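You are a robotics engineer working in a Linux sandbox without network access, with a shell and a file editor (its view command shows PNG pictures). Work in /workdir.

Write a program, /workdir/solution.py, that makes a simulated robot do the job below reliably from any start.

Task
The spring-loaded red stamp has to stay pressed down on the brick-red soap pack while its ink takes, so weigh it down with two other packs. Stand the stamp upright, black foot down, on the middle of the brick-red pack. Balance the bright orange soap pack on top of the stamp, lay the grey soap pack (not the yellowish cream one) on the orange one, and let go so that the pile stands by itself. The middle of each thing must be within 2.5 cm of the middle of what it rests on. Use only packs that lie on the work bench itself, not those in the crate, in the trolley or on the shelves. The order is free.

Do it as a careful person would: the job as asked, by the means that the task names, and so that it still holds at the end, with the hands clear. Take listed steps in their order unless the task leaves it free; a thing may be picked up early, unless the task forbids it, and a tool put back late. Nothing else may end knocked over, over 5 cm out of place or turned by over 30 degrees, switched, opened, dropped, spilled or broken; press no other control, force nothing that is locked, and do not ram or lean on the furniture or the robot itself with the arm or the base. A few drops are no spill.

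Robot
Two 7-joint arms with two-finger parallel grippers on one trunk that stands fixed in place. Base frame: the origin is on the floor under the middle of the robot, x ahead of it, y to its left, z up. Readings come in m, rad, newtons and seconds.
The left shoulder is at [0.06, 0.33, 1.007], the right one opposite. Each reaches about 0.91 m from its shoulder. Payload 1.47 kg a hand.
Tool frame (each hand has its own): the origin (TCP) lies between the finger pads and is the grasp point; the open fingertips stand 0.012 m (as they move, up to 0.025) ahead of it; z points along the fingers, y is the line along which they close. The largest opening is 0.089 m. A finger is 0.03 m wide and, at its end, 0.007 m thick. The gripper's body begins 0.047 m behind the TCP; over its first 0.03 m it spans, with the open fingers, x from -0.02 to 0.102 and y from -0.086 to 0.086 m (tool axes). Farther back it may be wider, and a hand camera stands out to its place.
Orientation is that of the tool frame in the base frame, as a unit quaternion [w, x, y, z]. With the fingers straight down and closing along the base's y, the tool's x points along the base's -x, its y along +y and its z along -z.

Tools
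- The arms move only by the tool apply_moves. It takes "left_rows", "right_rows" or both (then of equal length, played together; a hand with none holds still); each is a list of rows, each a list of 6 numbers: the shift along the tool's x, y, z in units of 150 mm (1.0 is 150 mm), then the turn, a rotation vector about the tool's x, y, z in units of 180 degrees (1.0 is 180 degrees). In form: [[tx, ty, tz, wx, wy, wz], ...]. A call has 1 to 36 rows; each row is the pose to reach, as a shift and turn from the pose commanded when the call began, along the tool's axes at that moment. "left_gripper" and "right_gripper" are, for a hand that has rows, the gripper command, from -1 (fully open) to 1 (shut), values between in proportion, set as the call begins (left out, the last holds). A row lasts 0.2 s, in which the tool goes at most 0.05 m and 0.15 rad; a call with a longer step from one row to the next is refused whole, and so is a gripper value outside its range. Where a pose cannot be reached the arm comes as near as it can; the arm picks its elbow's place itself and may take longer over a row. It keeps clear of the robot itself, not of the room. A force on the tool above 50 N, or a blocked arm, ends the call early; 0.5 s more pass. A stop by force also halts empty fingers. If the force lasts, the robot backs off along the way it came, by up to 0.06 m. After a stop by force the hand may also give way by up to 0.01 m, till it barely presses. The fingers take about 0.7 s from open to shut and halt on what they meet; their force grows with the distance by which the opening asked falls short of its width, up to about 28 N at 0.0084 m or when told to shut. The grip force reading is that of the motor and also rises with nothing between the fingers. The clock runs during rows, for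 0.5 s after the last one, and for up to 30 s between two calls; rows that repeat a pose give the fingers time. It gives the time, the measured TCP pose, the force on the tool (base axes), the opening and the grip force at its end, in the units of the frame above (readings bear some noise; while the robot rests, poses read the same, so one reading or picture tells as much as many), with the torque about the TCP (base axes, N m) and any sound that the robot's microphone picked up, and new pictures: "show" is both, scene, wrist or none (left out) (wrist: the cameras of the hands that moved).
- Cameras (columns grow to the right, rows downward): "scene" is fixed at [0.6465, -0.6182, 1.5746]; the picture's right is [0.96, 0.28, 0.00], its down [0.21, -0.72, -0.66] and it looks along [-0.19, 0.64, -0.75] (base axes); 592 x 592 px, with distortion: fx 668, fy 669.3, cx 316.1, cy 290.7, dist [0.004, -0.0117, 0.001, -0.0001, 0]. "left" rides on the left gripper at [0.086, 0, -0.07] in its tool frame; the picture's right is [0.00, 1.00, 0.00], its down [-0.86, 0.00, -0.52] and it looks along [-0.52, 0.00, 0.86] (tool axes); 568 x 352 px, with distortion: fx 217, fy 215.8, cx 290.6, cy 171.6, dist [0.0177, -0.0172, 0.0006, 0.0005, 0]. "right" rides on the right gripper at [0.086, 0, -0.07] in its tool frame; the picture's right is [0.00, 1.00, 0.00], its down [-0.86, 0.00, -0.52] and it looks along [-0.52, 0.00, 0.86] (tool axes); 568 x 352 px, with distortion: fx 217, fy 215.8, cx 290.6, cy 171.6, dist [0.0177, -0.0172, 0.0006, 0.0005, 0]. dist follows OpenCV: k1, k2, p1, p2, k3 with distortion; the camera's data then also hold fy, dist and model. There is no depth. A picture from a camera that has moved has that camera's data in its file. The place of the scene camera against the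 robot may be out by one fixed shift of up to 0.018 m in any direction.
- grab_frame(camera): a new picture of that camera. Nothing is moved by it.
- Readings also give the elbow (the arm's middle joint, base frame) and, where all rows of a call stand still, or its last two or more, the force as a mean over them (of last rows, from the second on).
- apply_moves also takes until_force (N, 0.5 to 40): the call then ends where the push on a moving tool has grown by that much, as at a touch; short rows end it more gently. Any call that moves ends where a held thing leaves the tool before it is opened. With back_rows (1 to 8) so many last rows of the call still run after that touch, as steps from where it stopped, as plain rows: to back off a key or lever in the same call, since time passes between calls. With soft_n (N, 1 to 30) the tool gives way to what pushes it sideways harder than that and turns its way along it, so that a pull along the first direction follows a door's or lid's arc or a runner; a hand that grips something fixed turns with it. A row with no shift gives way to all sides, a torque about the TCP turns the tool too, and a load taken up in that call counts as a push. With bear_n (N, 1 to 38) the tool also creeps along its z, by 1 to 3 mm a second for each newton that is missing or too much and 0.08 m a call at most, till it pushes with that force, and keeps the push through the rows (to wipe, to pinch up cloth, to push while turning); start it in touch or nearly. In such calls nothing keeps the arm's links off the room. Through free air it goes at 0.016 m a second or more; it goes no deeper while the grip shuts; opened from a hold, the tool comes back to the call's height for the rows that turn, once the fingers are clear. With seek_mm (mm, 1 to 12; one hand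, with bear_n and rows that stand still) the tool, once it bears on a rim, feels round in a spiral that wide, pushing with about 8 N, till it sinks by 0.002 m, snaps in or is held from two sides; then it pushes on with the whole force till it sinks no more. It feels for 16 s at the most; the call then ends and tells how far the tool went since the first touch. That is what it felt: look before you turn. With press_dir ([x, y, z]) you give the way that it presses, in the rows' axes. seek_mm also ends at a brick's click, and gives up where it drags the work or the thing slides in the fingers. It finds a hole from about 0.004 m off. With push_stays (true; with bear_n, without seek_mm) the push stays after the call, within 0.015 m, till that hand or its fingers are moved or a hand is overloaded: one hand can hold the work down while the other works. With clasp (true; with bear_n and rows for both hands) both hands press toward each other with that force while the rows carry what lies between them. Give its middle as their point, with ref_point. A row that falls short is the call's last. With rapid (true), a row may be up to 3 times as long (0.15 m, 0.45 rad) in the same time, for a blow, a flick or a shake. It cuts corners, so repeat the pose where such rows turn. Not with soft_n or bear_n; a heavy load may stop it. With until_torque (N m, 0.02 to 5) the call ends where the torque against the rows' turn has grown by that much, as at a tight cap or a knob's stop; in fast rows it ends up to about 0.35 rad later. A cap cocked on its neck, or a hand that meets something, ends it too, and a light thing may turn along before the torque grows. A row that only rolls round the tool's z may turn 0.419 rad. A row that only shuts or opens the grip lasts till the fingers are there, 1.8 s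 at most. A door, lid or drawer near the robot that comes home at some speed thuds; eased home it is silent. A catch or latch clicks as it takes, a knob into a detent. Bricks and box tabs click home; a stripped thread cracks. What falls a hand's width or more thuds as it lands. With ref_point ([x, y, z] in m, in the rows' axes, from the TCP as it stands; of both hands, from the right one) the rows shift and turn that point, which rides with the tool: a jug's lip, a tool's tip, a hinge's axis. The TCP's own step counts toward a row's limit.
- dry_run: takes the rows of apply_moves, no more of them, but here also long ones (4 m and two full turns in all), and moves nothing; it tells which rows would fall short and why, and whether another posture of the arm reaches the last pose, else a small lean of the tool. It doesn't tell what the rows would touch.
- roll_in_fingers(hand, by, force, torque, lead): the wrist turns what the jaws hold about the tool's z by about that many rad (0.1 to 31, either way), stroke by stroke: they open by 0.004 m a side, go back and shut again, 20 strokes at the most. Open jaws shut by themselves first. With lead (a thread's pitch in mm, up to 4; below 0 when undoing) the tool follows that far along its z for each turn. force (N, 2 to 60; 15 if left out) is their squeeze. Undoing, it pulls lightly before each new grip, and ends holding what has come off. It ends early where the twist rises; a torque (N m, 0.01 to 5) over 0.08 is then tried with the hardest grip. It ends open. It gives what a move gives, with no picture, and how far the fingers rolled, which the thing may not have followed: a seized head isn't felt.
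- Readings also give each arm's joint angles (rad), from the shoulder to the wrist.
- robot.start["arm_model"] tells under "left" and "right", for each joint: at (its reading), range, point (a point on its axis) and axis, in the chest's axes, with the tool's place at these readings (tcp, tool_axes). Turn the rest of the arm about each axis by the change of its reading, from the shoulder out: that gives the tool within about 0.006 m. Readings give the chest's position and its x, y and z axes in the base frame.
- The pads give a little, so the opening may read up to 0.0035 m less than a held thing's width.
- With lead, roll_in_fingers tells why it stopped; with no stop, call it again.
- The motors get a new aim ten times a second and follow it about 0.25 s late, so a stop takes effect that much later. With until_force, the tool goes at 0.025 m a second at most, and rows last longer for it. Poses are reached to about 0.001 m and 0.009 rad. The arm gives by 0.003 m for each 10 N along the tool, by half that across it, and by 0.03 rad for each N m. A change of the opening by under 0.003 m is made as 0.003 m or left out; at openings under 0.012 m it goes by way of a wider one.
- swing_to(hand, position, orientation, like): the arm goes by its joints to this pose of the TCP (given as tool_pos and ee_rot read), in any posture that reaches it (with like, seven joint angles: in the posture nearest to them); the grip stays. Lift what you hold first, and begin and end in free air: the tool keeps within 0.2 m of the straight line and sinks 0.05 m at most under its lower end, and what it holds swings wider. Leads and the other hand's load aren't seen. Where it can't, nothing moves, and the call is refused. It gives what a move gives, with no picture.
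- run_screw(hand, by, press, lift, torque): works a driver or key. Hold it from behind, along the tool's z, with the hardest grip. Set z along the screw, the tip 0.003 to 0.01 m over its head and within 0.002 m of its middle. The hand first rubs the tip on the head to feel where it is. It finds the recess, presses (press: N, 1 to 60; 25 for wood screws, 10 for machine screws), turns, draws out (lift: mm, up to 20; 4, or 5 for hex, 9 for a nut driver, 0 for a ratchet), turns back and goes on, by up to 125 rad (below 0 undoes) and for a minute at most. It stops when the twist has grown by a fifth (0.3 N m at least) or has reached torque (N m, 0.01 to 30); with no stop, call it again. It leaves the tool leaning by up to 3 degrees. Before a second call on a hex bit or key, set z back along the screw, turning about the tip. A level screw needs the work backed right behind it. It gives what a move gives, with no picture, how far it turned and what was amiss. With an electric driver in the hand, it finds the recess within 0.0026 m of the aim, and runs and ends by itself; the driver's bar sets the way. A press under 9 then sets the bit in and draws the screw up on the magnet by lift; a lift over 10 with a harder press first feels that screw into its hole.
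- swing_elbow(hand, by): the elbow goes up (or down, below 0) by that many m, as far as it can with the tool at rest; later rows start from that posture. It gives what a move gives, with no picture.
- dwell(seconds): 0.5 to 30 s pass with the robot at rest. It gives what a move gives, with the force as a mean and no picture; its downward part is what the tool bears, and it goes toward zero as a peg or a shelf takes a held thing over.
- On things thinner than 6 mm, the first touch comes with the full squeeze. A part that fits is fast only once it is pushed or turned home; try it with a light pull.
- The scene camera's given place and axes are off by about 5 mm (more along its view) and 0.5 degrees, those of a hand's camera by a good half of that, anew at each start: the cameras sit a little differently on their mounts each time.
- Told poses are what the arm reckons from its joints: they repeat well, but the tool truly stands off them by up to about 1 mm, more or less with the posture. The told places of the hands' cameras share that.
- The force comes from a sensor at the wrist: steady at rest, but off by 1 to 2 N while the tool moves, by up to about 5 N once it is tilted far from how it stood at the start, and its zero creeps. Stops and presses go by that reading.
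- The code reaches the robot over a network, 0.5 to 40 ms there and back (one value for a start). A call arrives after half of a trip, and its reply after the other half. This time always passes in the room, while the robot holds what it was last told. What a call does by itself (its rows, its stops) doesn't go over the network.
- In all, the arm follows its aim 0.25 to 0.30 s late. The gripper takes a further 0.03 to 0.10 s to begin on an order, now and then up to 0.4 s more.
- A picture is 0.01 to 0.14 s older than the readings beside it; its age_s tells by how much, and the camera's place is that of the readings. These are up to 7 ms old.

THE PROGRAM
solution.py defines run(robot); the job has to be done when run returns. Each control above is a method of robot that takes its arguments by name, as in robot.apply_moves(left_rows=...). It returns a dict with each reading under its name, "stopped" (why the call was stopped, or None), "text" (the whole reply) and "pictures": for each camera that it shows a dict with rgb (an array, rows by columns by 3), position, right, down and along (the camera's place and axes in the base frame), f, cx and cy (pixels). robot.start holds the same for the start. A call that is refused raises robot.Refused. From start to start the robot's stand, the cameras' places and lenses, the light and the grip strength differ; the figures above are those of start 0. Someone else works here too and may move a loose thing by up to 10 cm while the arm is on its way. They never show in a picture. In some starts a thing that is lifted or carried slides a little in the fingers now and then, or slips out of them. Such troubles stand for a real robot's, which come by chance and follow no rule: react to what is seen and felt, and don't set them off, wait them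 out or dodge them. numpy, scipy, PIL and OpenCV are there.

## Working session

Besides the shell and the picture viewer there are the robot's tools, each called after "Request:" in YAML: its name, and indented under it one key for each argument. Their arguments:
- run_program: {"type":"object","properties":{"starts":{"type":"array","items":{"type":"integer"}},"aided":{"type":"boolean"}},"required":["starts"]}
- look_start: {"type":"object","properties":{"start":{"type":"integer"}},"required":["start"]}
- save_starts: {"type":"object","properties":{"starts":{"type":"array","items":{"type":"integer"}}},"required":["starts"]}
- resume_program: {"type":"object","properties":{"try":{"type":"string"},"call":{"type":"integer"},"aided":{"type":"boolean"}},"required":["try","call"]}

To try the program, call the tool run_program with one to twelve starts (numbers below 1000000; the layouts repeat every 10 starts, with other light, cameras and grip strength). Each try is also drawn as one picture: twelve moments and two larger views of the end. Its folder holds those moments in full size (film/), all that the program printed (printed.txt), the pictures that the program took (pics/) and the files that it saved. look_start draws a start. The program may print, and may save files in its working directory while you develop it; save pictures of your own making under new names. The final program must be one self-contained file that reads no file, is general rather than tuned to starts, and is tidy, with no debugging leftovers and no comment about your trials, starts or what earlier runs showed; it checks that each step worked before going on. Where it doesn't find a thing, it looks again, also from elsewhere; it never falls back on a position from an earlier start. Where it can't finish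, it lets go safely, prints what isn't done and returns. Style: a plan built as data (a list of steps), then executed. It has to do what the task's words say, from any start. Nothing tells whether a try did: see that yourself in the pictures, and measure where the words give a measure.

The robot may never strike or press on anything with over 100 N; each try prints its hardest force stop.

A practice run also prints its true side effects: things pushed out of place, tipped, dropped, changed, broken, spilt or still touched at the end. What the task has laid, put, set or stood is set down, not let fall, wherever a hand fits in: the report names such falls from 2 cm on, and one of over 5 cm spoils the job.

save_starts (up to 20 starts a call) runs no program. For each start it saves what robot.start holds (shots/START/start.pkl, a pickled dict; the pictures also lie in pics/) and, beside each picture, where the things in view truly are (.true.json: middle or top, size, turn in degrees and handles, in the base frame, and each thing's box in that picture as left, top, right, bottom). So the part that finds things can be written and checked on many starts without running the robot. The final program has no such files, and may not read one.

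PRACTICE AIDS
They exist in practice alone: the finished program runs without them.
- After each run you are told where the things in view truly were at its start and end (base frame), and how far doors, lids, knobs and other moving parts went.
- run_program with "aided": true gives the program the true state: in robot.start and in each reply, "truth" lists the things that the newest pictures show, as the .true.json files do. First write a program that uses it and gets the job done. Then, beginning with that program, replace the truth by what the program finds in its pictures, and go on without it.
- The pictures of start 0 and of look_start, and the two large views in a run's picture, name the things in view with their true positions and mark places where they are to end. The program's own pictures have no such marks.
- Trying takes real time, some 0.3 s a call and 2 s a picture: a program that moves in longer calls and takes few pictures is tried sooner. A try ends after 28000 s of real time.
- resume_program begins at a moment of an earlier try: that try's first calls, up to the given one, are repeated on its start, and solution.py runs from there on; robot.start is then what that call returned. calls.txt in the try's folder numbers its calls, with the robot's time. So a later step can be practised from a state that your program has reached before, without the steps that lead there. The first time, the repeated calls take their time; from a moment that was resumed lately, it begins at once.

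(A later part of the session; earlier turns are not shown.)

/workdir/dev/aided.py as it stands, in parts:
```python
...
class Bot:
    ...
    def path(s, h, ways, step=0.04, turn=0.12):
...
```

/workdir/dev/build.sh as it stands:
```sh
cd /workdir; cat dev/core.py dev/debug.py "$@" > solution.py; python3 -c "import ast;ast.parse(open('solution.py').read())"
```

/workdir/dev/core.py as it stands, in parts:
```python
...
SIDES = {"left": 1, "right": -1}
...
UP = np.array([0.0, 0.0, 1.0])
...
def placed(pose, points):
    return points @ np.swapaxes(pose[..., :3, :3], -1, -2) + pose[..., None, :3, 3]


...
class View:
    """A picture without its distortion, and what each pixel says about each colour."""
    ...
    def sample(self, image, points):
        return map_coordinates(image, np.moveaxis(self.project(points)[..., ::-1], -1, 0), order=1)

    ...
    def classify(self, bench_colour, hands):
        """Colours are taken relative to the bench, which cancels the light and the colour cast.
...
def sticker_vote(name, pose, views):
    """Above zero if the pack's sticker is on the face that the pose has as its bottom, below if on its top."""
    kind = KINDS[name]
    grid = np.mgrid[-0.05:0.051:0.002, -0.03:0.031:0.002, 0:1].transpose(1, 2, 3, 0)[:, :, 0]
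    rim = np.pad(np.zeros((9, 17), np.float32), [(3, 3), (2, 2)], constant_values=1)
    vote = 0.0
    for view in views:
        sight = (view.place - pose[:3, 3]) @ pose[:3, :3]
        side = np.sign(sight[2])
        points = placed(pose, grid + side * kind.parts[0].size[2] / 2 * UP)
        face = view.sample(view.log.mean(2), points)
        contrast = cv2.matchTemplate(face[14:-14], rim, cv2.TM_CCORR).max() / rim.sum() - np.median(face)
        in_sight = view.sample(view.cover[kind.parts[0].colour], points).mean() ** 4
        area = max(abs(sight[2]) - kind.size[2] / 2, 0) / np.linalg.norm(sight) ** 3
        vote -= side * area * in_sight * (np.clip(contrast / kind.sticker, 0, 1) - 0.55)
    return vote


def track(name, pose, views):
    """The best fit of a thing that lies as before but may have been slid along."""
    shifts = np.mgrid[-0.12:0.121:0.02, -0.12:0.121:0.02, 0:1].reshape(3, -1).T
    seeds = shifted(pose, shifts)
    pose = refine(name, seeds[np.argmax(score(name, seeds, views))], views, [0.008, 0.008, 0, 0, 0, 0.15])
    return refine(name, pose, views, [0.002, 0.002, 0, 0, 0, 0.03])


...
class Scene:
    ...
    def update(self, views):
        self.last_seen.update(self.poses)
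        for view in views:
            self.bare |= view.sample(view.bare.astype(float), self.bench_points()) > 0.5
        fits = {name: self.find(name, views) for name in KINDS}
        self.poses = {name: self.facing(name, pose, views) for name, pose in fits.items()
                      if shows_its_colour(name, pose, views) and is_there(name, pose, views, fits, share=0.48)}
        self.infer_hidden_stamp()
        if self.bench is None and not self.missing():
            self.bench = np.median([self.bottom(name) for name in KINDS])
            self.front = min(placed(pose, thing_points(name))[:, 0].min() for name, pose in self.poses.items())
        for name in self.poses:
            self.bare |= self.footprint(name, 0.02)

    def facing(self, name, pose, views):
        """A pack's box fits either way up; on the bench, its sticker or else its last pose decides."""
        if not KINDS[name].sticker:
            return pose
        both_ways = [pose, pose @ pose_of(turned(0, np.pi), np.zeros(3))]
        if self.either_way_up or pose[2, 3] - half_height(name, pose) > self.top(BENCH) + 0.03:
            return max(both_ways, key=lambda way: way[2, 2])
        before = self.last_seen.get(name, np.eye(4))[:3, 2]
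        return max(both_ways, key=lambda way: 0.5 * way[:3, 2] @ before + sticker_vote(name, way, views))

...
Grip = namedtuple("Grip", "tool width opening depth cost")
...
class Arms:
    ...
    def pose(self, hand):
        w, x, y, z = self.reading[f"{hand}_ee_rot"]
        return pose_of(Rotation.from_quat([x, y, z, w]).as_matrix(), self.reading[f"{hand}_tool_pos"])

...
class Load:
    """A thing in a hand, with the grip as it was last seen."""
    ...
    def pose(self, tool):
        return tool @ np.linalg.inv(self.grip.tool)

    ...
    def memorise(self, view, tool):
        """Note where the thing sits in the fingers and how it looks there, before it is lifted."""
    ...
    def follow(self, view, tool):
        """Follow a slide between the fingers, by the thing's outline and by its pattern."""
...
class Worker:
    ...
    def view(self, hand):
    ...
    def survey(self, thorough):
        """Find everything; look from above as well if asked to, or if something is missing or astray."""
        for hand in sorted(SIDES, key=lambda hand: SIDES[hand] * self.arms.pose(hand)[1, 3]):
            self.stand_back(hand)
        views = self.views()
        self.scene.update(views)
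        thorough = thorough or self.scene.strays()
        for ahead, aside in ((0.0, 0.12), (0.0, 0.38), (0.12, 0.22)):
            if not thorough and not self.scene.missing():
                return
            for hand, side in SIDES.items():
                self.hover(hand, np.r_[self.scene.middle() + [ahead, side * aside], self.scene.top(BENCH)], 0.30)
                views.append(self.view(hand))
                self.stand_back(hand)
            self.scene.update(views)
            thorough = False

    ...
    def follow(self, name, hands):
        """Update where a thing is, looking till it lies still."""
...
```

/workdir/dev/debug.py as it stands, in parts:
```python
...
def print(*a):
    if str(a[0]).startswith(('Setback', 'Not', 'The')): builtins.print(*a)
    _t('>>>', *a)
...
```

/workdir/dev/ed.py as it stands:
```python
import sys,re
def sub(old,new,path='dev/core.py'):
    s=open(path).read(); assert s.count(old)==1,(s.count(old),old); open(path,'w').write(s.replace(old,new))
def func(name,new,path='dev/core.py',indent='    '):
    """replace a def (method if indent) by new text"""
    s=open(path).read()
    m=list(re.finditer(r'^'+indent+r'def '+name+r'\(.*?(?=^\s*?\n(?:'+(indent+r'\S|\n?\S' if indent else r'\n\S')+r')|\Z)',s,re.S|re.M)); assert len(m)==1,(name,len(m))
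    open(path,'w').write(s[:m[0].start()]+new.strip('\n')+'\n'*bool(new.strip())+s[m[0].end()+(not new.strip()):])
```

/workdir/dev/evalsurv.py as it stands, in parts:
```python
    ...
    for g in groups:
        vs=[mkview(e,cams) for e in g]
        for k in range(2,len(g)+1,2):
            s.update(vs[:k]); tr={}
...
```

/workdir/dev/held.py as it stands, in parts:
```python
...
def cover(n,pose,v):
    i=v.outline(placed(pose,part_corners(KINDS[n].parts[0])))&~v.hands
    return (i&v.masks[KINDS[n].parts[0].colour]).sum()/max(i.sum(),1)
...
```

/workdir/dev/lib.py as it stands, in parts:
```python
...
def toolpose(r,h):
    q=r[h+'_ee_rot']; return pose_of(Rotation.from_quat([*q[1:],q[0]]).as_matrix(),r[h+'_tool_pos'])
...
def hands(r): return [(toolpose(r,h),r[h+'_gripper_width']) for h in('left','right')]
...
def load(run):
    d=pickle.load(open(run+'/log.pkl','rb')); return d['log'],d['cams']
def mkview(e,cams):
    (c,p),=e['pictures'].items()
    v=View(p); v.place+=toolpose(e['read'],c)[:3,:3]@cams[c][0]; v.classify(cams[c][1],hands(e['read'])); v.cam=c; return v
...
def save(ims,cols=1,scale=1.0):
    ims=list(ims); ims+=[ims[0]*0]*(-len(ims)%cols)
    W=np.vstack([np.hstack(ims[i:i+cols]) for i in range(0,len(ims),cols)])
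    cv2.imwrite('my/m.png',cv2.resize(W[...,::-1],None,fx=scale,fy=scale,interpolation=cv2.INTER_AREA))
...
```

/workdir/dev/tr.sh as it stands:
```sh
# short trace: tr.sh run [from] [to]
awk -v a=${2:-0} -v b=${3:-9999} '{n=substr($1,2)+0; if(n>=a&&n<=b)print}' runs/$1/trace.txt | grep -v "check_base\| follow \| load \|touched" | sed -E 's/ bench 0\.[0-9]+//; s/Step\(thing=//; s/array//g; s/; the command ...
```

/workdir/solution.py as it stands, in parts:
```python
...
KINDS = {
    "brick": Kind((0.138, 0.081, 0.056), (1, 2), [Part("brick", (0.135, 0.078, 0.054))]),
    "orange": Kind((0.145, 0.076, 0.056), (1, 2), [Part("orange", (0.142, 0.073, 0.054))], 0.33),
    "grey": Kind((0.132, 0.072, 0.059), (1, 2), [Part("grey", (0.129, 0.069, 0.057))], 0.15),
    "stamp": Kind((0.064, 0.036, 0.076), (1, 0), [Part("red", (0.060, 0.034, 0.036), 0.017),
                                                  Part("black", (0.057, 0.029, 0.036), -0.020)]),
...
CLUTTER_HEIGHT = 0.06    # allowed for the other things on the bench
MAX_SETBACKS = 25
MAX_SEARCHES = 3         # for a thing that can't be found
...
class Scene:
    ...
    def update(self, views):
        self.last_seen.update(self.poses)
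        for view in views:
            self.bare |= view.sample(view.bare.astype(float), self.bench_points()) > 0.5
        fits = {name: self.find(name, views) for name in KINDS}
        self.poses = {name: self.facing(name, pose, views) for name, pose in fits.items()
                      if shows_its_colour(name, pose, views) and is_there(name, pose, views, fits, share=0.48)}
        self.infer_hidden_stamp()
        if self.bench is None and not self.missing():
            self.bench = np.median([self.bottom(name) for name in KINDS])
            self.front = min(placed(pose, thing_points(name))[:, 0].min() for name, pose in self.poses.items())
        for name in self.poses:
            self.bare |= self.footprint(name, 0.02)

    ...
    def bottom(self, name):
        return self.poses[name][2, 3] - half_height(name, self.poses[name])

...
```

View /workdir/my/m.png

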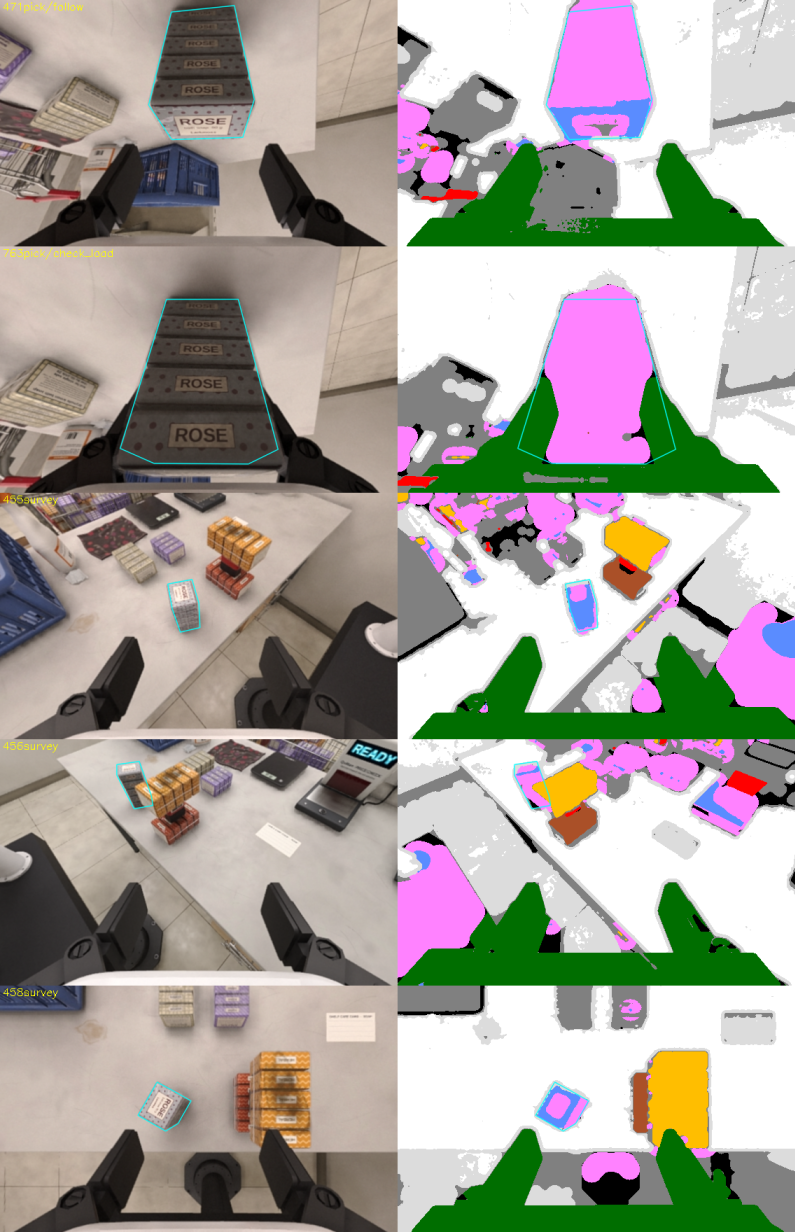

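```bash
cd /workdir; cat > dev/evalgrey.py <<'EOF'
"""in-hand and on-bench tracking of the grey pack: present core against another version"""
import sys; sys.path.insert(0,'dev')
from lib import *
import importlib; old=importlib.import_module(sys.argv[1])
def mk(m,e,cams):
    (c,p),=e['pictures'].items(); v=m.View(p); v.place+=toolpose(e['read'],c)[:3,:3]@cams[c][0]; v.classify(cams[c][1],hands(e['read'])); v.cam=c; return v
for r in sys.argv[2:]:
    log,cams=load('runs/'+r); out={}
    for m in (old,core):
        l=None; errs=[]; fe=[]
        for e in log:
            if 'grey' not in e['poses'] or 'grey' not in e['truth']: continue
            t=np.array(e['truth']['grey']['centre'])
            if e['held']=='grey' and 'check_load' in e['tag']:
                v=mk(m,e,cams); tool=toolpose(e['read'],v.cam)
                if e['tag'].startswith('pick'):
                    l=m.Load(v.cam,'grey',m.Grip(np.linalg.inv(e['poses']['grey'])@tool,0.072,0.088,0,0)); l.memorise(v,tool)
                else: l.follow(v,tool)
                errs.append(np.linalg.norm((l.pose(tool)[:3,3]-t)[:2])*1000)
            elif 'pick/inspect' in e['tag'] and np.linalg.norm(e['poses']['grey'][:2,3]-toolpose(e['read'],next(iter(e['pictures'])))[:2,3])<0.1:
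                v=mk(m,e,cams); fe.append(np.linalg.norm((m.track('grey',e['poses']['grey'],[v])[:3,3]-t)[:2])*1000)
        out[m]=(np.array(errs),np.array(fe))
    print(r,'hand old',out[old][0],'new',out[core][0],'| bench old',out[old][1],'new',out[core][1],flush=True)
EOF
OMP_NUM_THREADS=1 timeout 570 python3 dev/evalgrey.py core_v4 028_start16 028_start17 028_start19 028_start20 028_start21 013_start1 013_start3 013_start6 013_start7 012_start0 012_start2 012_start4 012_start5
```

```text
028_start16 hand old [1.7 1.8 1.2 2.3 1.6] new [1.7 1.8 1.2 2.3 1.6] | bench old [0.6] new [0.6]
028_start17 hand old [1.2 1.2 1.8 1.8 0.8 0.9 1.3] new [1.2 1.2 1.8 1.8 0.7 0.8 1.2] | bench old [2.1 0.7 1. ] new [2.1 0.7 1. ]
028_start19 hand old [0.7 1.  1.1 1.4 0.9] new [0.7 1.  1.1 1.4 0.9] | bench old [ 99.7 119.1   2.2] new [ 99.7 119.1   2.2]
028_start20 hand old [1.8 2.  2.2 1.8 2.6] new [1.8 2.  2.2 1.8 2.6] | bench old [0.6] new [0.6]
028_start21 hand old [1.8 1.7 1.8 1.6 1.8] new [1.8 1.7 1.9 1.6 1.8] | bench old [1.2 0.8] new [1.2 0.8]
013_start1 hand old [1.5 1.4 1.7 1.8 2.4 1.4 1.4 2. ] new [1.5 1.4 1.7 1.8 2.4 1.4 1.4 2. ] | bench old [2.9 2.6 3.2 3.5 2.7] new [2.9 2.6 3.2 3.5 2.7]
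013_start3 hand old [2.  1.4 1.2 0.9 1.4] new [2.  1.4 1.2 0.9 1.4] | bench old [1.5] new [1.5]
013_start6 hand old [0.3 0.8 0.2 0.3 0.1] new [0.3 0.8 0.2 0.3 0.1] | bench old [0.8] new [0.8]
013_start7 hand old [1.5 1.7 1.2 1.4 1.4] new [1.5 1.7 1.2 1.4 1.4] | bench old [1.5 1.4] new [1.5 1.4]
012_start0 hand old [] new [] | bench old [0.3] new [0.3]
012_start2 hand old [] new [] | bench old [0.7 0.3] new [0.7 0.3]
012_start4 hand old [] new [] | bench old [1.  1.6 2.9 3.2 1.4] new [1.  1.6 2.9 3.2 1.4]
012_start5 hand old [] new [] | bench old [1.3 1.2] new [1.3 1.2]
```

```bash
cd /workdir; bash dev/build.sh; sed -n 455,457p runs/028_start18/calls.txt | cut -c1-150
```

```text
455 698.6 s grab_frame
456 698.8 s grab_frame
457 703.3 s apply_moves
```

Request:
resume_program:
  try: "028_start18"
  call: 456
  aided: true

```text
start 18: the program ran to its end; ended at 1825 s after 638 calls; force stops 0; side effects: none; picture: runs/029_start18/film.png
truly, at the start (base frame, m): self-inking stamp middle [0.55, 0.12, 0.894], turned 90.0 degrees; turmeric soap pack middle [0.57, -0.05, 0.878], turned 90.0 degrees; sticky herbal soap pack middle [0.57, -0.25, 0.878], turned 90.0 degrees; dusty rose soap pack middle [0.59, 0.25, 0.879], turned 90.0 degrees; stamp's sprung foot middle [0.55, 0.12, 0.869], slid to -0.0 (shut 0.0, open 0.012)
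truly, at the end (base frame, m): self-inking stamp middle [0.558, -0.389, 0.894], turned 0.0 degrees; turmeric soap pack middle [0.57, -0.05, 0.878], turned 90.0 degrees; sticky herbal soap pack middle [0.557, -0.25, 0.878], turned 90.0 degrees; dusty rose soap pack middle [0.561, 0.14, 0.879], turned 105.0 degrees; stamp's sprung foot middle [0.558, -0.389, 0.869], slid to -0.0 (shut 0.0, open 0.012)
truly, parts that move: stamp's sprung foot slides from 0 (shut) to 12 (open) mm: -0 at the start, -0 to 8.4 on the way, -0 at the end; scan key slides from 0 (shut) to 2 (open) mm: -0 at the start, -0 to -0 on the way, -0 at the end; top pedestal drawer slides from 0 (shut) to 455 (open) mm: 0 at the start, 0 to 0 on the way, 0 at the end
Setback: the grey pack has moved.
Setback: the stamp isn't standing on the bench.
Setback: the stamp has moved.
Setback: the stamp has moved.
Setback: the stamp has moved.
Setback: the stamp has moved.
Setback: the stamp has moved.
Setback: the stamp has moved.
Setback: the stamp has moved.
Setback: the stamp has moved.
Setback: the stamp has moved.
Setback: the stamp has moved.
Setback: the stamp has moved.
Setback: the stamp has moved.
Setback: the stamp has moved.
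Setback: the stamp has moved.
Setback: the stamp has moved.
Setback: the stamp has moved.
Setback: the stamp has moved.
Setback: the stamp has moved.
Setback: the stamp has moved.
Setback: the stamp has moved.
Setback: the stamp has moved.
Setback: the stamp has moved.
Setback: the stamp has moved.
Not done: the stamp is not on the brick-red pack.
Not done: the orange pack is not on the stamp.
Not done: the grey pack is not on the orange pack.
```

```bash
cd /workdir; head -30 runs/029_start18/trace.txt | grep -v "load\|follow" | cut -c1-250
```

```text
[4 701s] survey 2 1.5s bench 0.874388103006716 brick d[ 4.4 -2.3 -2.3] yaw 2 tilt 0/0 | orange d[ 3.6 -0.9  0.5] yaw -2 tilt 0/0 | grey d[  0.3  -2.8 -12.7] yaw -5 tilt 90/90 | stamp d[ 3.4 -1.3  3.1] yaw 1 tilt 0/0   strays ['grey']
[10 714s] survey 4 3.4s bench 0.874388103006716 brick d[ 2.2 -0.4 24.4] yaw 2 tilt 0/0 | orange d[ 2.7 -0.3 -1.5] yaw 0 tilt 0/0 | grey d[  2.1 -11.3  -5.6] yaw 48 tilt 90/90 MISSING ['stamp'] strays ['orange', 'grey']
[16 729s] survey 6 4.1s bench 0.874388103006716 brick d[ 1.8 -0.5 24.4] yaw 2 tilt 0/0 | orange d[ 2.6 -0.1 -1.6] yaw -1 tilt 0/0 | grey d[ -0.7 -11.6  24.4] yaw -78 tilt 90/90 MISSING ['stamp'] strays ['orange', 'grey']
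[22 744s] survey 8 5.3s bench 0.874388103006716 brick d[ 2.  -0.7 24.4] yaw 2 tilt 0/0 | orange d[ 2.1 -0.3 -1.1] yaw 1 tilt 0/0 | grey d[ 1.8 -6.9 24.4] yaw -82 tilt 90/90 MISSING ['stamp'] strays ['orange', 'grey']
[22 744s] >>> Setting the orange pack on the bench.
[24 752s] choose 0.2s Step(thing='orange', base='bench') ('right', array([ 0.6, -0. , 20.6]), array([76. , 88.8, 24.3]))
[37 768s]   TRUE stamp [0.571, -0.051, 0.942] -> [0.571, -0.051, 0.95] 1.0 0
[44 774s]  goal [ 560.  -250.   902.4] up [0. 0. 1.]
[57 790s]  touched 5.0 [1.0, -0.8, 3.7] [ 0.1 -0.1 20.7]
[65 802s] survey 2 2.1s bench 0.874388103006716 brick d[ 0.8 -5.1 24.4] yaw 14 tilt 0/0 | orange d[-1.5 -4.7 24.4] yaw 4 tilt 0/0 | grey d[ 128.4 -212.2  159.9] yaw 66 tilt 37/90 | stamp d[ 0.8 -0.9 -1.2] yaw 1 tilt 1/0   strays ['grey', 'stamp']
[71 816s] survey 4 3.0s bench 0.874388103006716 brick d[-1.2 -1.2 24.4] yaw -0 tilt 0/0 | orange d[ 1.1  6.4 24.4] yaw 1 tilt 0/0 | grey d[  1.8  10.  -12.1] yaw 16 tilt 0/90 | stamp d[ 1.4  0.  -1.6] yaw -1 tilt 0/0   strays ['stamp']
[71 816s] >>> Setting the grey pack on the bench.
[73 821s] choose 0.2s Step(thing='grey', base='bench') ('right', array([76.1,  0. , 20.6]), array([72. , 88.8, 25.6]))
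[75 826s] >>> Setback: the grey pack has moved.
[79 832s] survey 2 1.4s bench 0.874388103006716 brick d[ 0.7 -6.5 24.4] yaw 12 tilt 0/0 | orange d[-1.  -4.1 24.4] yaw 4 tilt 0/0 | grey d[ 125.2 -212.9  161.1] yaw 66 tilt 37/90 | stamp d[ 1.1 -1.1 -1.2] yaw 4 tilt 0/0   strays ['grey', 'stamp']
[85 845s] survey 4 2.6s bench 0.874388103006716 brick d[-1.3 -1.3 24.4] yaw 1 tilt 0/0 | orange d[ 1.2  6.2 24.4] yaw 1 tilt 0/0 | stamp d[ 1.4 -0.4 -1.6] yaw -0 tilt 0/0 MISSING ['grey'] strays ['stamp']
[91 859s] survey 6 5.5s bench 0.874388103006716 brick d[ 0.7 -1.3 24.4] yaw 2 tilt 0/0 | orange d[-0.4  0.6 24.4] yaw 2 tilt 0/0 | grey d[ 0.4 -7.9 24.4] yaw -82 tilt 90/90 | stamp d[ 1.5 -0.5 -1.6] yaw -2 tilt 0/0   strays ['stamp', 'grey']
[91 859s] >>> Setting the stamp on the bench.
[93 867s] choose 0.5s Step(thing='stamp', base='bench') ('right', array([-0.6, -0. ,  6.9]), array([37. , 57. , 16.2]))
```

```bash
cd /workdir; cat > /tmp/e.py <<'EOF'
import sys; sys.path.insert(0,'dev')
from ed import *
sub('''            self.bench = np.median([self.bottom(name) for name in KINDS])
''','''            bottoms = np.array([self.bottom(name) for name in KINDS])
            self.bench = np.median(bottoms[np.abs(bottoms - self.bottom("brick")) < 0.02])
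''')
EOF
python3 /tmp/e.py; bash dev/build.sh; sed -i 's/^MAX_SETBACKS = 25/MAX_SETBACKS = 8/' solution.py
```

```text
(no output)
```

Request:
resume_program:
  try: "028_start18"
  call: 456
  aided: true

```text
start 18: the program ran to its end; ended at 1282 s after 373 calls; force stops 0; side effects: none; picture: runs/030_start18/film.png
truly, at the start (base frame, m): self-inking stamp middle [0.55, 0.12, 0.894], turned 90.0 degrees; turmeric soap pack middle [0.57, -0.05, 0.878], turned 90.0 degrees; sticky herbal soap pack middle [0.57, -0.25, 0.878], turned 90.0 degrees; dusty rose soap pack middle [0.59, 0.25, 0.879], turned 90.0 degrees; stamp's sprung foot middle [0.55, 0.12, 0.869], slid to -0.0 (shut 0.0, open 0.012)
truly, at the end (base frame, m): self-inking stamp middle [0.571, -0.051, 0.938], turned 1.0 degrees; turmeric soap pack middle [0.57, -0.05, 0.878], turned 90.0 degrees; sticky herbal soap pack middle [0.57, -0.054, 0.998], turned 90.0 degrees; dusty rose soap pack middle [0.569, -0.054, 1.055], turned -90.0 degrees; stamp's sprung foot middle [0.571, -0.051, 0.925], slid to 0.012 (shut 0.0, open 0.012)
truly, parts that move: stamp's sprung foot slides from 0 (shut) to 12 (open) mm: -0 at the start, -0 to 12 on the way, 12 at the end
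Setback: stopped in row 4 (left hand): the held thing left the tool; the commanded pose is now the measured one.
Setback: stopped in row 4 (left hand): the held thing left the tool; the commanded pose is now the measured one.
Setback: stopped in row 4 (left hand): the held thing left the tool; the commanded pose is now the measured one.
Setback: stopped in row 14 (left hand): the force on the tool changed by as much as was asked; the commanded pose now lies on the row's line, as far along as the tool got.
Setback: the right hand fell short of its aim.
The pile stands.
```

```bash
cd /workdir; bash dev/tr.sh 030_start18 | grep -v "Setting\|survey 2\|dry left" | cut -c1-200
```

```text
[10 714s] survey 4 2.9s brick d[ 4.2 -6.3 -8.3] yaw 1 tilt 0/0 | orange ok | grey d[ 0.2 -0.4 -8.3] yaw -1 tilt 90/90 | stamp d[ 3.2 -5.3 -0.8] yaw 0 tilt 0/0 strays ['grey']
[12 719s] choose 0.3s 'grey', base='bench') ('left', ([-121.4, -0. , 82.5]), ([72. , 88.8, 58.1]))
[20 730s] track pick/follow grey 6.9 1
[30 744s] stopped pick/rise stopped in row 4 (left hand): the held thing left the tool
[30 744s] >>> Setback: stopped in row 4 (left hand): the held thing left the tool
[42 768s] survey 4 2.7s brick d[ 3.6 -2.6 -8.3] yaw 0 tilt 0/0 | orange ok | grey d[ 0.2 -0.8 -8.3] yaw -0 tilt 90/90 | stamp ok strays ['grey']
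[44 772s] choose 0.3s 'grey', base='bench') ('left', ([-121.5, -0. , 82.5]), ([72. , 88.8, 58.1]))
[52 784s] track pick/follow grey 6.2 2
[62 798s] stopped pick/rise stopped in row 4 (left hand): the held thing left the tool
[62 798s] >>> Setback: stopped in row 4 (left hand): the held thing left the tool
[74 821s] survey 4 2.9s brick d[ 3.4 -1.6 -8.3] yaw -0 tilt 0/0 | orange ok | grey d[-0.5 -0.1 -8.2] yaw 1 tilt 90/90 | stamp ok strays ['grey']
[76 826s] choose 0.3s 'grey', base='bench') ('left', ([-119.7, -0. , 82.5]), ([72. , 88.8, 58.1]))
[84 838s] track pick/follow grey 6.1 2
[105 866s] goal [570. 140. 871.2] up [0. 0. 1.]
[126 900s] survey 4 2.8s brick d[ 3.5 -2.1 -8.3] yaw -1 tilt 0/0 | orange ok | grey d[-0.2 -1.5 -7.8] yaw 1 tilt 180/180 | stamp ok strays ['grey']
[128 905s] choose 0.2s 'grey', base='bench') ('left', ([ 0.8, -0. , -13.8]), ([72. , 88.8, 25.6]))
[142 924s] stopped pick/rise stopped in row 4 (left hand): the held thing left the tool
[142 924s] >>> Setback: stopped in row 4 (left hand): the held thing left the tool
[154 948s] survey 4 2.7s brick d[ 3.2 -2.5 -8.3] yaw -1 tilt 0/0 | orange ok | grey d[ 0.3 -3.4 -7.8] yaw -0 tilt 180/180 | stamp ok strays ['grey']
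[156 952s] choose 0.2s 'grey', base='bench') ('left', ([ -5.2, -0. , -13.8]), ([72. , 88.8, 25.7]))
[179 984s] goal [570. 140. 907.7] up [1. 0. 0.]
[198 1017s] survey 4 2.7s brick d[ 3.7 -3.6 -8.3] yaw -0 tilt 0/0 | orange ok | grey d[ 0.4 -0.4 -8.2] yaw -80 tilt 90/90 | stamp ok strays ['grey']
[200 1022s] choose 0.3s 'grey', base='bench') ('left', ([-120.4, 0.2, -27.5]), ([72. , 88.8, 32.3]))
[210 1038s] stopped pick stopped in row 14 (left hand): the force on the tool changed by as much as was asked
[210 1038s] >>> Setback: stopped in row 14 (left hand): the force on the tool changed by as much as was asked
[222 1060s] survey 4 3.6s brick d[ 3.6 -3.6 -8.3] yaw 0 tilt 0/0 | orange ok | grey d[ 0.2 -0.1 -8. ] yaw -90 tilt 90/90 | stamp ok strays ['grey']
[224 1066s] choose 0.3s 'grey', base='bench') ('left', ([-120.5, 0.4, 82.5]), ([72. , 88.8, 58.1]))
[232 1078s] track pick/follow grey 5.4 0
[257 1110s] goal [570. 140. 871.2] up [0. 0. 1.]
[268 1123s] TRUE grey [0.571, 0.14, 0.884] -> [0.57, 0.14, 0.879] -90.0 180
[279 1144s] survey 4 3.3s brick d[ 3.9 -2.4 -8.3] yaw -0 tilt 0/0 | orange ok | grey d[-0.1 -3. -7.8] yaw 1 tilt 0/180 | stamp ok strays []
[281 1150s] choose 0.0s 'grey', base='orange') ('right', ([ 0.9, 0. , 13.8]), ([72. , 88.8, 25.7]))
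[301 1176s] >>> Setback: the right hand fell short of its aim.
[307 1181s] goal [570. 140. 871.2] up [0. 0. 1.]
[326 1214s] survey 4 3.4s brick d[ 3.6 -3.3 -8.3] yaw -0 tilt 0/0 | orange ok | grey d[ 0.8 -1.9 -7.8] yaw -0 tilt 0/180 | stamp ok strays []
[328 1220s] choose 0.0s 'grey', base='orange') ('right', ([14.7, -0. , 13.8]), ([72. , 88.8, 25.7]))
[356 1254s] TRUE stamp [0.571, -0.051, 0.942] -> [0.571, -0.051, 0.938] 1.0 0
[356 1254s] TRUE orange [0.57, -0.054, 1.002] -> [0.57, -0.054, 0.998] 90.0 0
[373 1282s] survey 4 2.7s brick d[ 3.4 -2.1 -8.3] yaw 0 tilt 0/0 | orange ok | grey d[ 1.5 -1.5 -4. ] yaw 0 tilt 0/180 | stamp ok strays []
[373 1282s] >>> The pile stands.
[373 1282s] END {'stamp': ([0.571, -0.051, 0.938], 0), 'brick': ([0.57, -0.05, 0.878], 0), 'orange': ([0.57, -0.054, 0.998], 0), 'grey': ([0.569, -0.054, 1.055], 180)}
```

```bash
cd /workdir; cat > /tmp/t.py <<'EOF'
import sys; sys.path.insert(0,'dev')
from lib import *
np.set_printoptions(precision=2)
ims=[]
log,cams=load('runs/030_start18')
for lo,hi in ((185,198),(211,222),(115,126)):
    es=[e for e in log if 'survey' in e['tag'] and lo<=e['n']<=hi]
    p=next(e for e in log if e['n']>hi)['poses']['grey']; print('z axis',p[:3,2],'before',es[0]['poses']['grey'][:3,2])
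    for e in es:
        v=mkview(e,cams); kind=KINDS['grey']
        grid = np.mgrid[-0.066:0.0661:0.0005, -0.036:0.0361:0.0005, 0:1].transpose(1, 2, 3, 0)[:, :, 0]
        sight=(v.place-p[:3,3])@p[:3,:3]; side=np.sign(sight[2]); pts=placed(p,grid+side*0.0285*UP)
        im=np.dstack([v.sample(v.rgb[...,k],pts) for k in range(3)]).clip(0,255).astype(np.uint8).copy()
        cv2.putText(im,f"{e['n']} {side:+.0f} {sticker_vote('grey',p,[v]):.2f}",(3,14),0,0.45,(255,255,0),1); ims.append(im)
save(ims,6,1.0)
EOF
python3 /tmp/t.py
```

```text
z axis [-0.51 -0.86 -0.  ] before [-0.5  -0.87  0.01]
z axis [0.51 0.86 0.  ] before [-0.46 -0.89 -0.  ]
z axis [ 0. -0. -1.] before [0.01 0.   1.  ]
```

View /workdir/my/m.png

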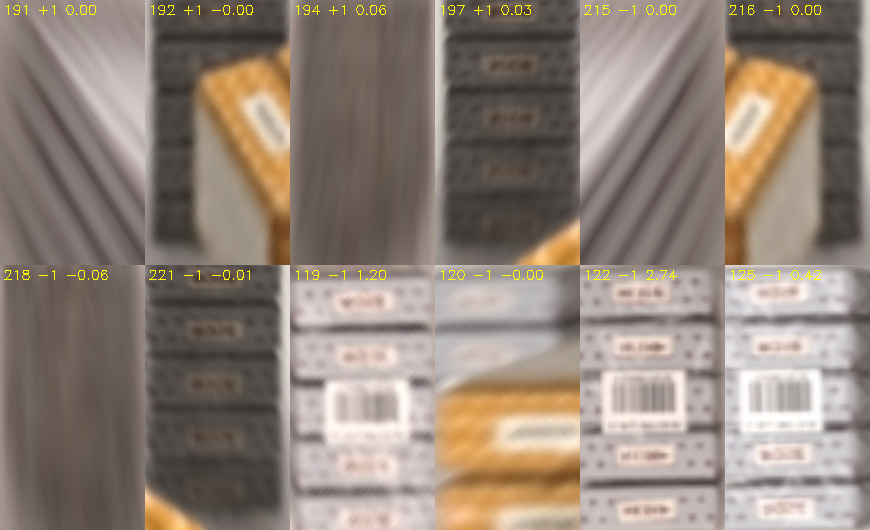

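```bash
cd /workdir; cat > /tmp/e.py <<'EOF'
import sys; sys.path.insert(0,'dev')
from ed import *
sub('''        in_sight = view.sample(view.cover[kind.parts[0].colour], points).mean() ** 4
''','''        in_sight = view.sample(np.maximum(view.cover[kind.parts[0].colour], view.cover["black"]), points).mean() ** 4
''')
sub('''        self.last_seen.update(self.poses)
''','')
sub('''        for hand in sorted(SIDES, key=lambda hand: SIDES[hand] * self.arms.pose(hand)[1, 3]):
''','''        self.scene.last_seen.update(self.scene.poses)
        for hand in sorted(SIDES, key=lambda hand: SIDES[hand] * self.arms.pose(hand)[1, 3]):
''')
sub('''        vs=[mkview(e,cams) for e in g]
''','''        vs=[mkview(e,cams) for e in g]; s.last_seen.update(s.poses)
''','dev/evalsurv.py')
EOF
python3 /tmp/e.py; cat > /tmp/t.py <<'EOF'
import sys; sys.path.insert(0,'dev')
from lib import *
np.set_printoptions(precision=2)
for r in ('030_start18','028_start18','027_start15','016_start9','015_start5','028_start16','028_start21'):
    log,cams=load('runs/'+r); groups=[]
    for i,e in enumerate(log):
        if 'survey' not in e['tag']: continue
        nxt=log[i+1] if i+1<len(log) else None
        if nxt is not None and nxt['n']==e['n']+1 and 'survey' in nxt['tag']: groups.append([])
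        if groups: groups[-1].append(e)
    for g in groups[:14]:
        after=next((e for e in log if e['n']>g[-1]['n']),None)
        if after is None or g[0]['n']>480: continue
        vs=None; out=[]
        for n in ('grey','orange'):
            p=after['poses'].get(n)
            if p is None or p[2,3]>0.95: continue
            vs=vs or [mkview(e,cams) for e in g]
            out.append(f"{n} z{p[:3,2]} true tilt {g[-1]['truth'][n]['tilt']} vote {sticker_vote(n,p,vs):.2f}")
        print(r,g[-1]['n'],len(g),' | '.join(out),flush=True)
EOF
OMP_NUM_THREADS=1 timeout 570 python3 /tmp/t.py | sed 's/ \+/ /g'
```

```text
030_start18 9 4 grey z[0.52 0.85 0. ] true tilt 90 vote -0.05
030_start18 41 4 grey z[0.52 0.85 0. ] true tilt 90 vote -0.33
030_start18 73 4 grey z[0.5 0.87 0. ] true tilt 90 vote -0.51
030_start18 125 4 grey z[ 0. -0. -1.] true tilt 180 vote 4.36
030_start18 153 4 grey z[-0. -0. -1.] true tilt 180 vote 3.91
030_start18 197 4 grey z[-0.51 -0.86 -0. ] true tilt 90 vote 0.63
030_start18 221 4 grey z[0.51 0.86 0. ] true tilt 90 vote -0.54
030_start18 278 4 grey z[-0. -0. 1.] true tilt 180 vote -4.44
030_start18 325 4 grey z[0. 0. 1.] true tilt 180 vote -4.49
028_start18 6 2 grey z[-0. 0. 1.] true tilt 0 vote 2.68 | orange z[-0. 0. 1.] true tilt 0 vote 3.06
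028_start18 36 4 grey z[ 0. -0. 1.] true tilt 0 vote 5.05 | orange z[-0. 0.01 1. ] true tilt 0 vote 7.79
028_start18 78 2 grey z[-0. -0. 1.] true tilt 0 vote 2.26 | orange z[-0. 0. 1.] true tilt 0 vote 2.89
028_start18 112 4 grey z[-0. -0. 1.] true tilt 0 vote 5.09 | orange z[ 0. -0. 1.] true tilt 0 vote 7.91
028_start18 162 2 grey z[-0. 0. 1.] true tilt 0 vote 2.21
028_start18 196 4 grey z[ 0.14 -0.99 0. ] true tilt 90 vote 0.18
028_start18 220 4 grey z[ 0.12 -0.99 -0. ] true tilt 90 vote -0.41
028_start18 264 4 grey z[-0.48 -0.88 0. ] true tilt 90 vote -1.05
028_start18 295 4 grey z[-0.48 -0.88 0. ] true tilt 90 vote -1.08
028_start18 344 4 grey z[-1. 0.01 -0. ] true tilt 90 vote -0.21
028_start18 387 4 grey z[ 0. -0. -1.] true tilt 180 vote 4.71
028_start18 417 4 grey z[-0. 0. -1.] true tilt 180 vote 4.46
028_start18 461 4 grey z[-0.49 -0.87 -0. ] true tilt 90 vote 0.60
028_start18 483 4 grey z[-0.49 -0.87 -0. ] true tilt 90 vote 0.54
027_start15 6 2 grey z[-0. -0. 1.] true tilt 0 vote 2.22 | orange z[-0. 0. 1.] true tilt 0 vote 3.19
027_start15 45 2 grey z[0. 0. 1.] true tilt 0 vote 1.70 | orange z[0. 0. 1.] true tilt 0 vote 2.91
027_start15 79 4 grey z[0. 0. 1.] true tilt 0 vote 4.56 | orange z[ 0. 0. -1.] true tilt 180 vote 3.15
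027_start15 123 4 grey z[0. 0. 1.] true tilt 0 vote 4.05 | orange z[-0.19 -0.98 -0. ] true tilt 90 vote 2.06
027_start15 168 4 grey z[0. 0. 1.] true tilt 0 vote 3.92 | orange z[0. 0. 1.] true tilt 0 vote 1.89
027_start15 218 2 grey z[0. 0. 1.] true tilt 0 vote 1.70
016_start9 6 2 grey z[0. 0. 1.] true tilt 0 vote 1.92 | orange z[0. 0. 1.] true tilt 0 vote 2.76
016_start9 45 2 grey z[-0. 0. 1.] true tilt 0 vote 1.67 | orange z[-0. 0. 1.] true tilt 0 vote 2.85
016_start9 67 4 grey z[-0. 0. 1.] true tilt 0 vote 3.66 | orange z[0. 0. 1.] true tilt 0 vote 7.52
016_start9 102 4 grey z[ 0. -0. 1.] true tilt 0 vote 3.94 | orange z[0.2 0.98 0. ] true tilt 90 vote 1.70
016_start9 144 4 grey z[0. 0. 1.] true tilt 0 vote 3.93 | orange z[0.2 0.98 0. ] true tilt 90 vote 1.68
016_start9 174 4 grey z[0. 0. 1.] true tilt 0 vote 3.94 | orange z[0.23 0.97 0. ] true tilt 90 vote 1.64
016_start9 218 4 grey z[0. 0. 1.] true tilt 0 vote 3.86 | orange z[-0.22 0.97 -0. ] true tilt 90 vote 3.36
016_start9 262 4 grey z[0. 0. 1.] true tilt 0 vote 3.73 | orange z[0. 0. 1.] true tilt 0 vote 7.11
016_start9 304 2 grey z[0. 0. 1.] true tilt 0 vote 1.80 | orange z[0. 0. 1.] true tilt 0 vote 3.01
016_start9 337 4 grey z[-0. 0. 1.] true tilt 0 vote 4.10 | orange z[0. 0. 1.] true tilt 0 vote 7.23
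016_start9 375 2 grey z[-0. 0. 1.] true tilt 0 vote 1.65
015_start5 7 2 grey z[0. 0. 1.] true tilt 0 vote 2.83 | orange z[0. 0. 1.] true tilt 0 vote 3.05
015_start5 46 2 grey z[0. 0. 1.] true tilt 0 vote 2.16 | orange z[0. 0. 1.] true tilt 0 vote 2.89
015_start5 70 4 grey z[ 0. -0. 1.] true tilt 0 vote 4.37 | orange z[-0. -0. 1.] true tilt 0 vote 7.65
015_start5 121 2 grey z[0. 0. 1.] true tilt 0 vote 2.08
015_start5 157 4 grey z[-0.09 -1. 0. ] true tilt 180 vote -0.01
015_start5 193 6 grey z[0. 0. 1.] true tilt 180 vote -4.87
028_start16 7 2 grey z[0. 0. 1.] true tilt 0 vote 2.20 | orange z[0. 0. 1.] true tilt 0 vote 2.66
028_start16 46 2 grey z[0. 0. 1.] true tilt 0 vote 1.94 | orange z[-0. 0. 1.] true tilt 0 vote 2.84
028_start16 70 4 grey z[ 0. -0.01 1. ] true tilt 0 vote 3.71 | orange z[0. 0. 1.] true tilt 0 vote 6.39
028_start16 122 2 grey z[-0. -0.01 1. ] true tilt 0 vote 2.04
028_start21 6 2 grey z[-0. -0. 1.] true tilt 0 vote 2.64 | orange z[0. 0. 1.] true tilt 0 vote 3.06
028_start21 39 4 grey z[-0. -0.01 1. ] true tilt 0 vote 4.76 | orange z[-0. 0.01 1. ] true tilt 0 vote 7.37
028_start21 79 2 grey z[0. 0.01 1. ] true tilt 0 vote 2.25 | orange z[-0. 0. 1.] true tilt 0 vote 2.94
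028_start21 128 2 grey z[0. 0. 1.] true tilt 0 vote 2.38
028_start21 150 4 grey z[-0.01 -0. 1. ] true tilt 0 vote 2.74
```

```bash
cd /workdir; sed -i 's/0.5 \* way\[:3, 2\] @ before/0.2 * way[:3, 2] @ before/' dev/core.py; grep -n "@ before" dev/core.py; cp dev/core.py dev/core_v5.py; bash dev/build.sh
```

```text
527:        return max(both_ways, key=lambda way: 0.2 * way[:3, 2] @ before + sticker_vote(name, way, views))
```

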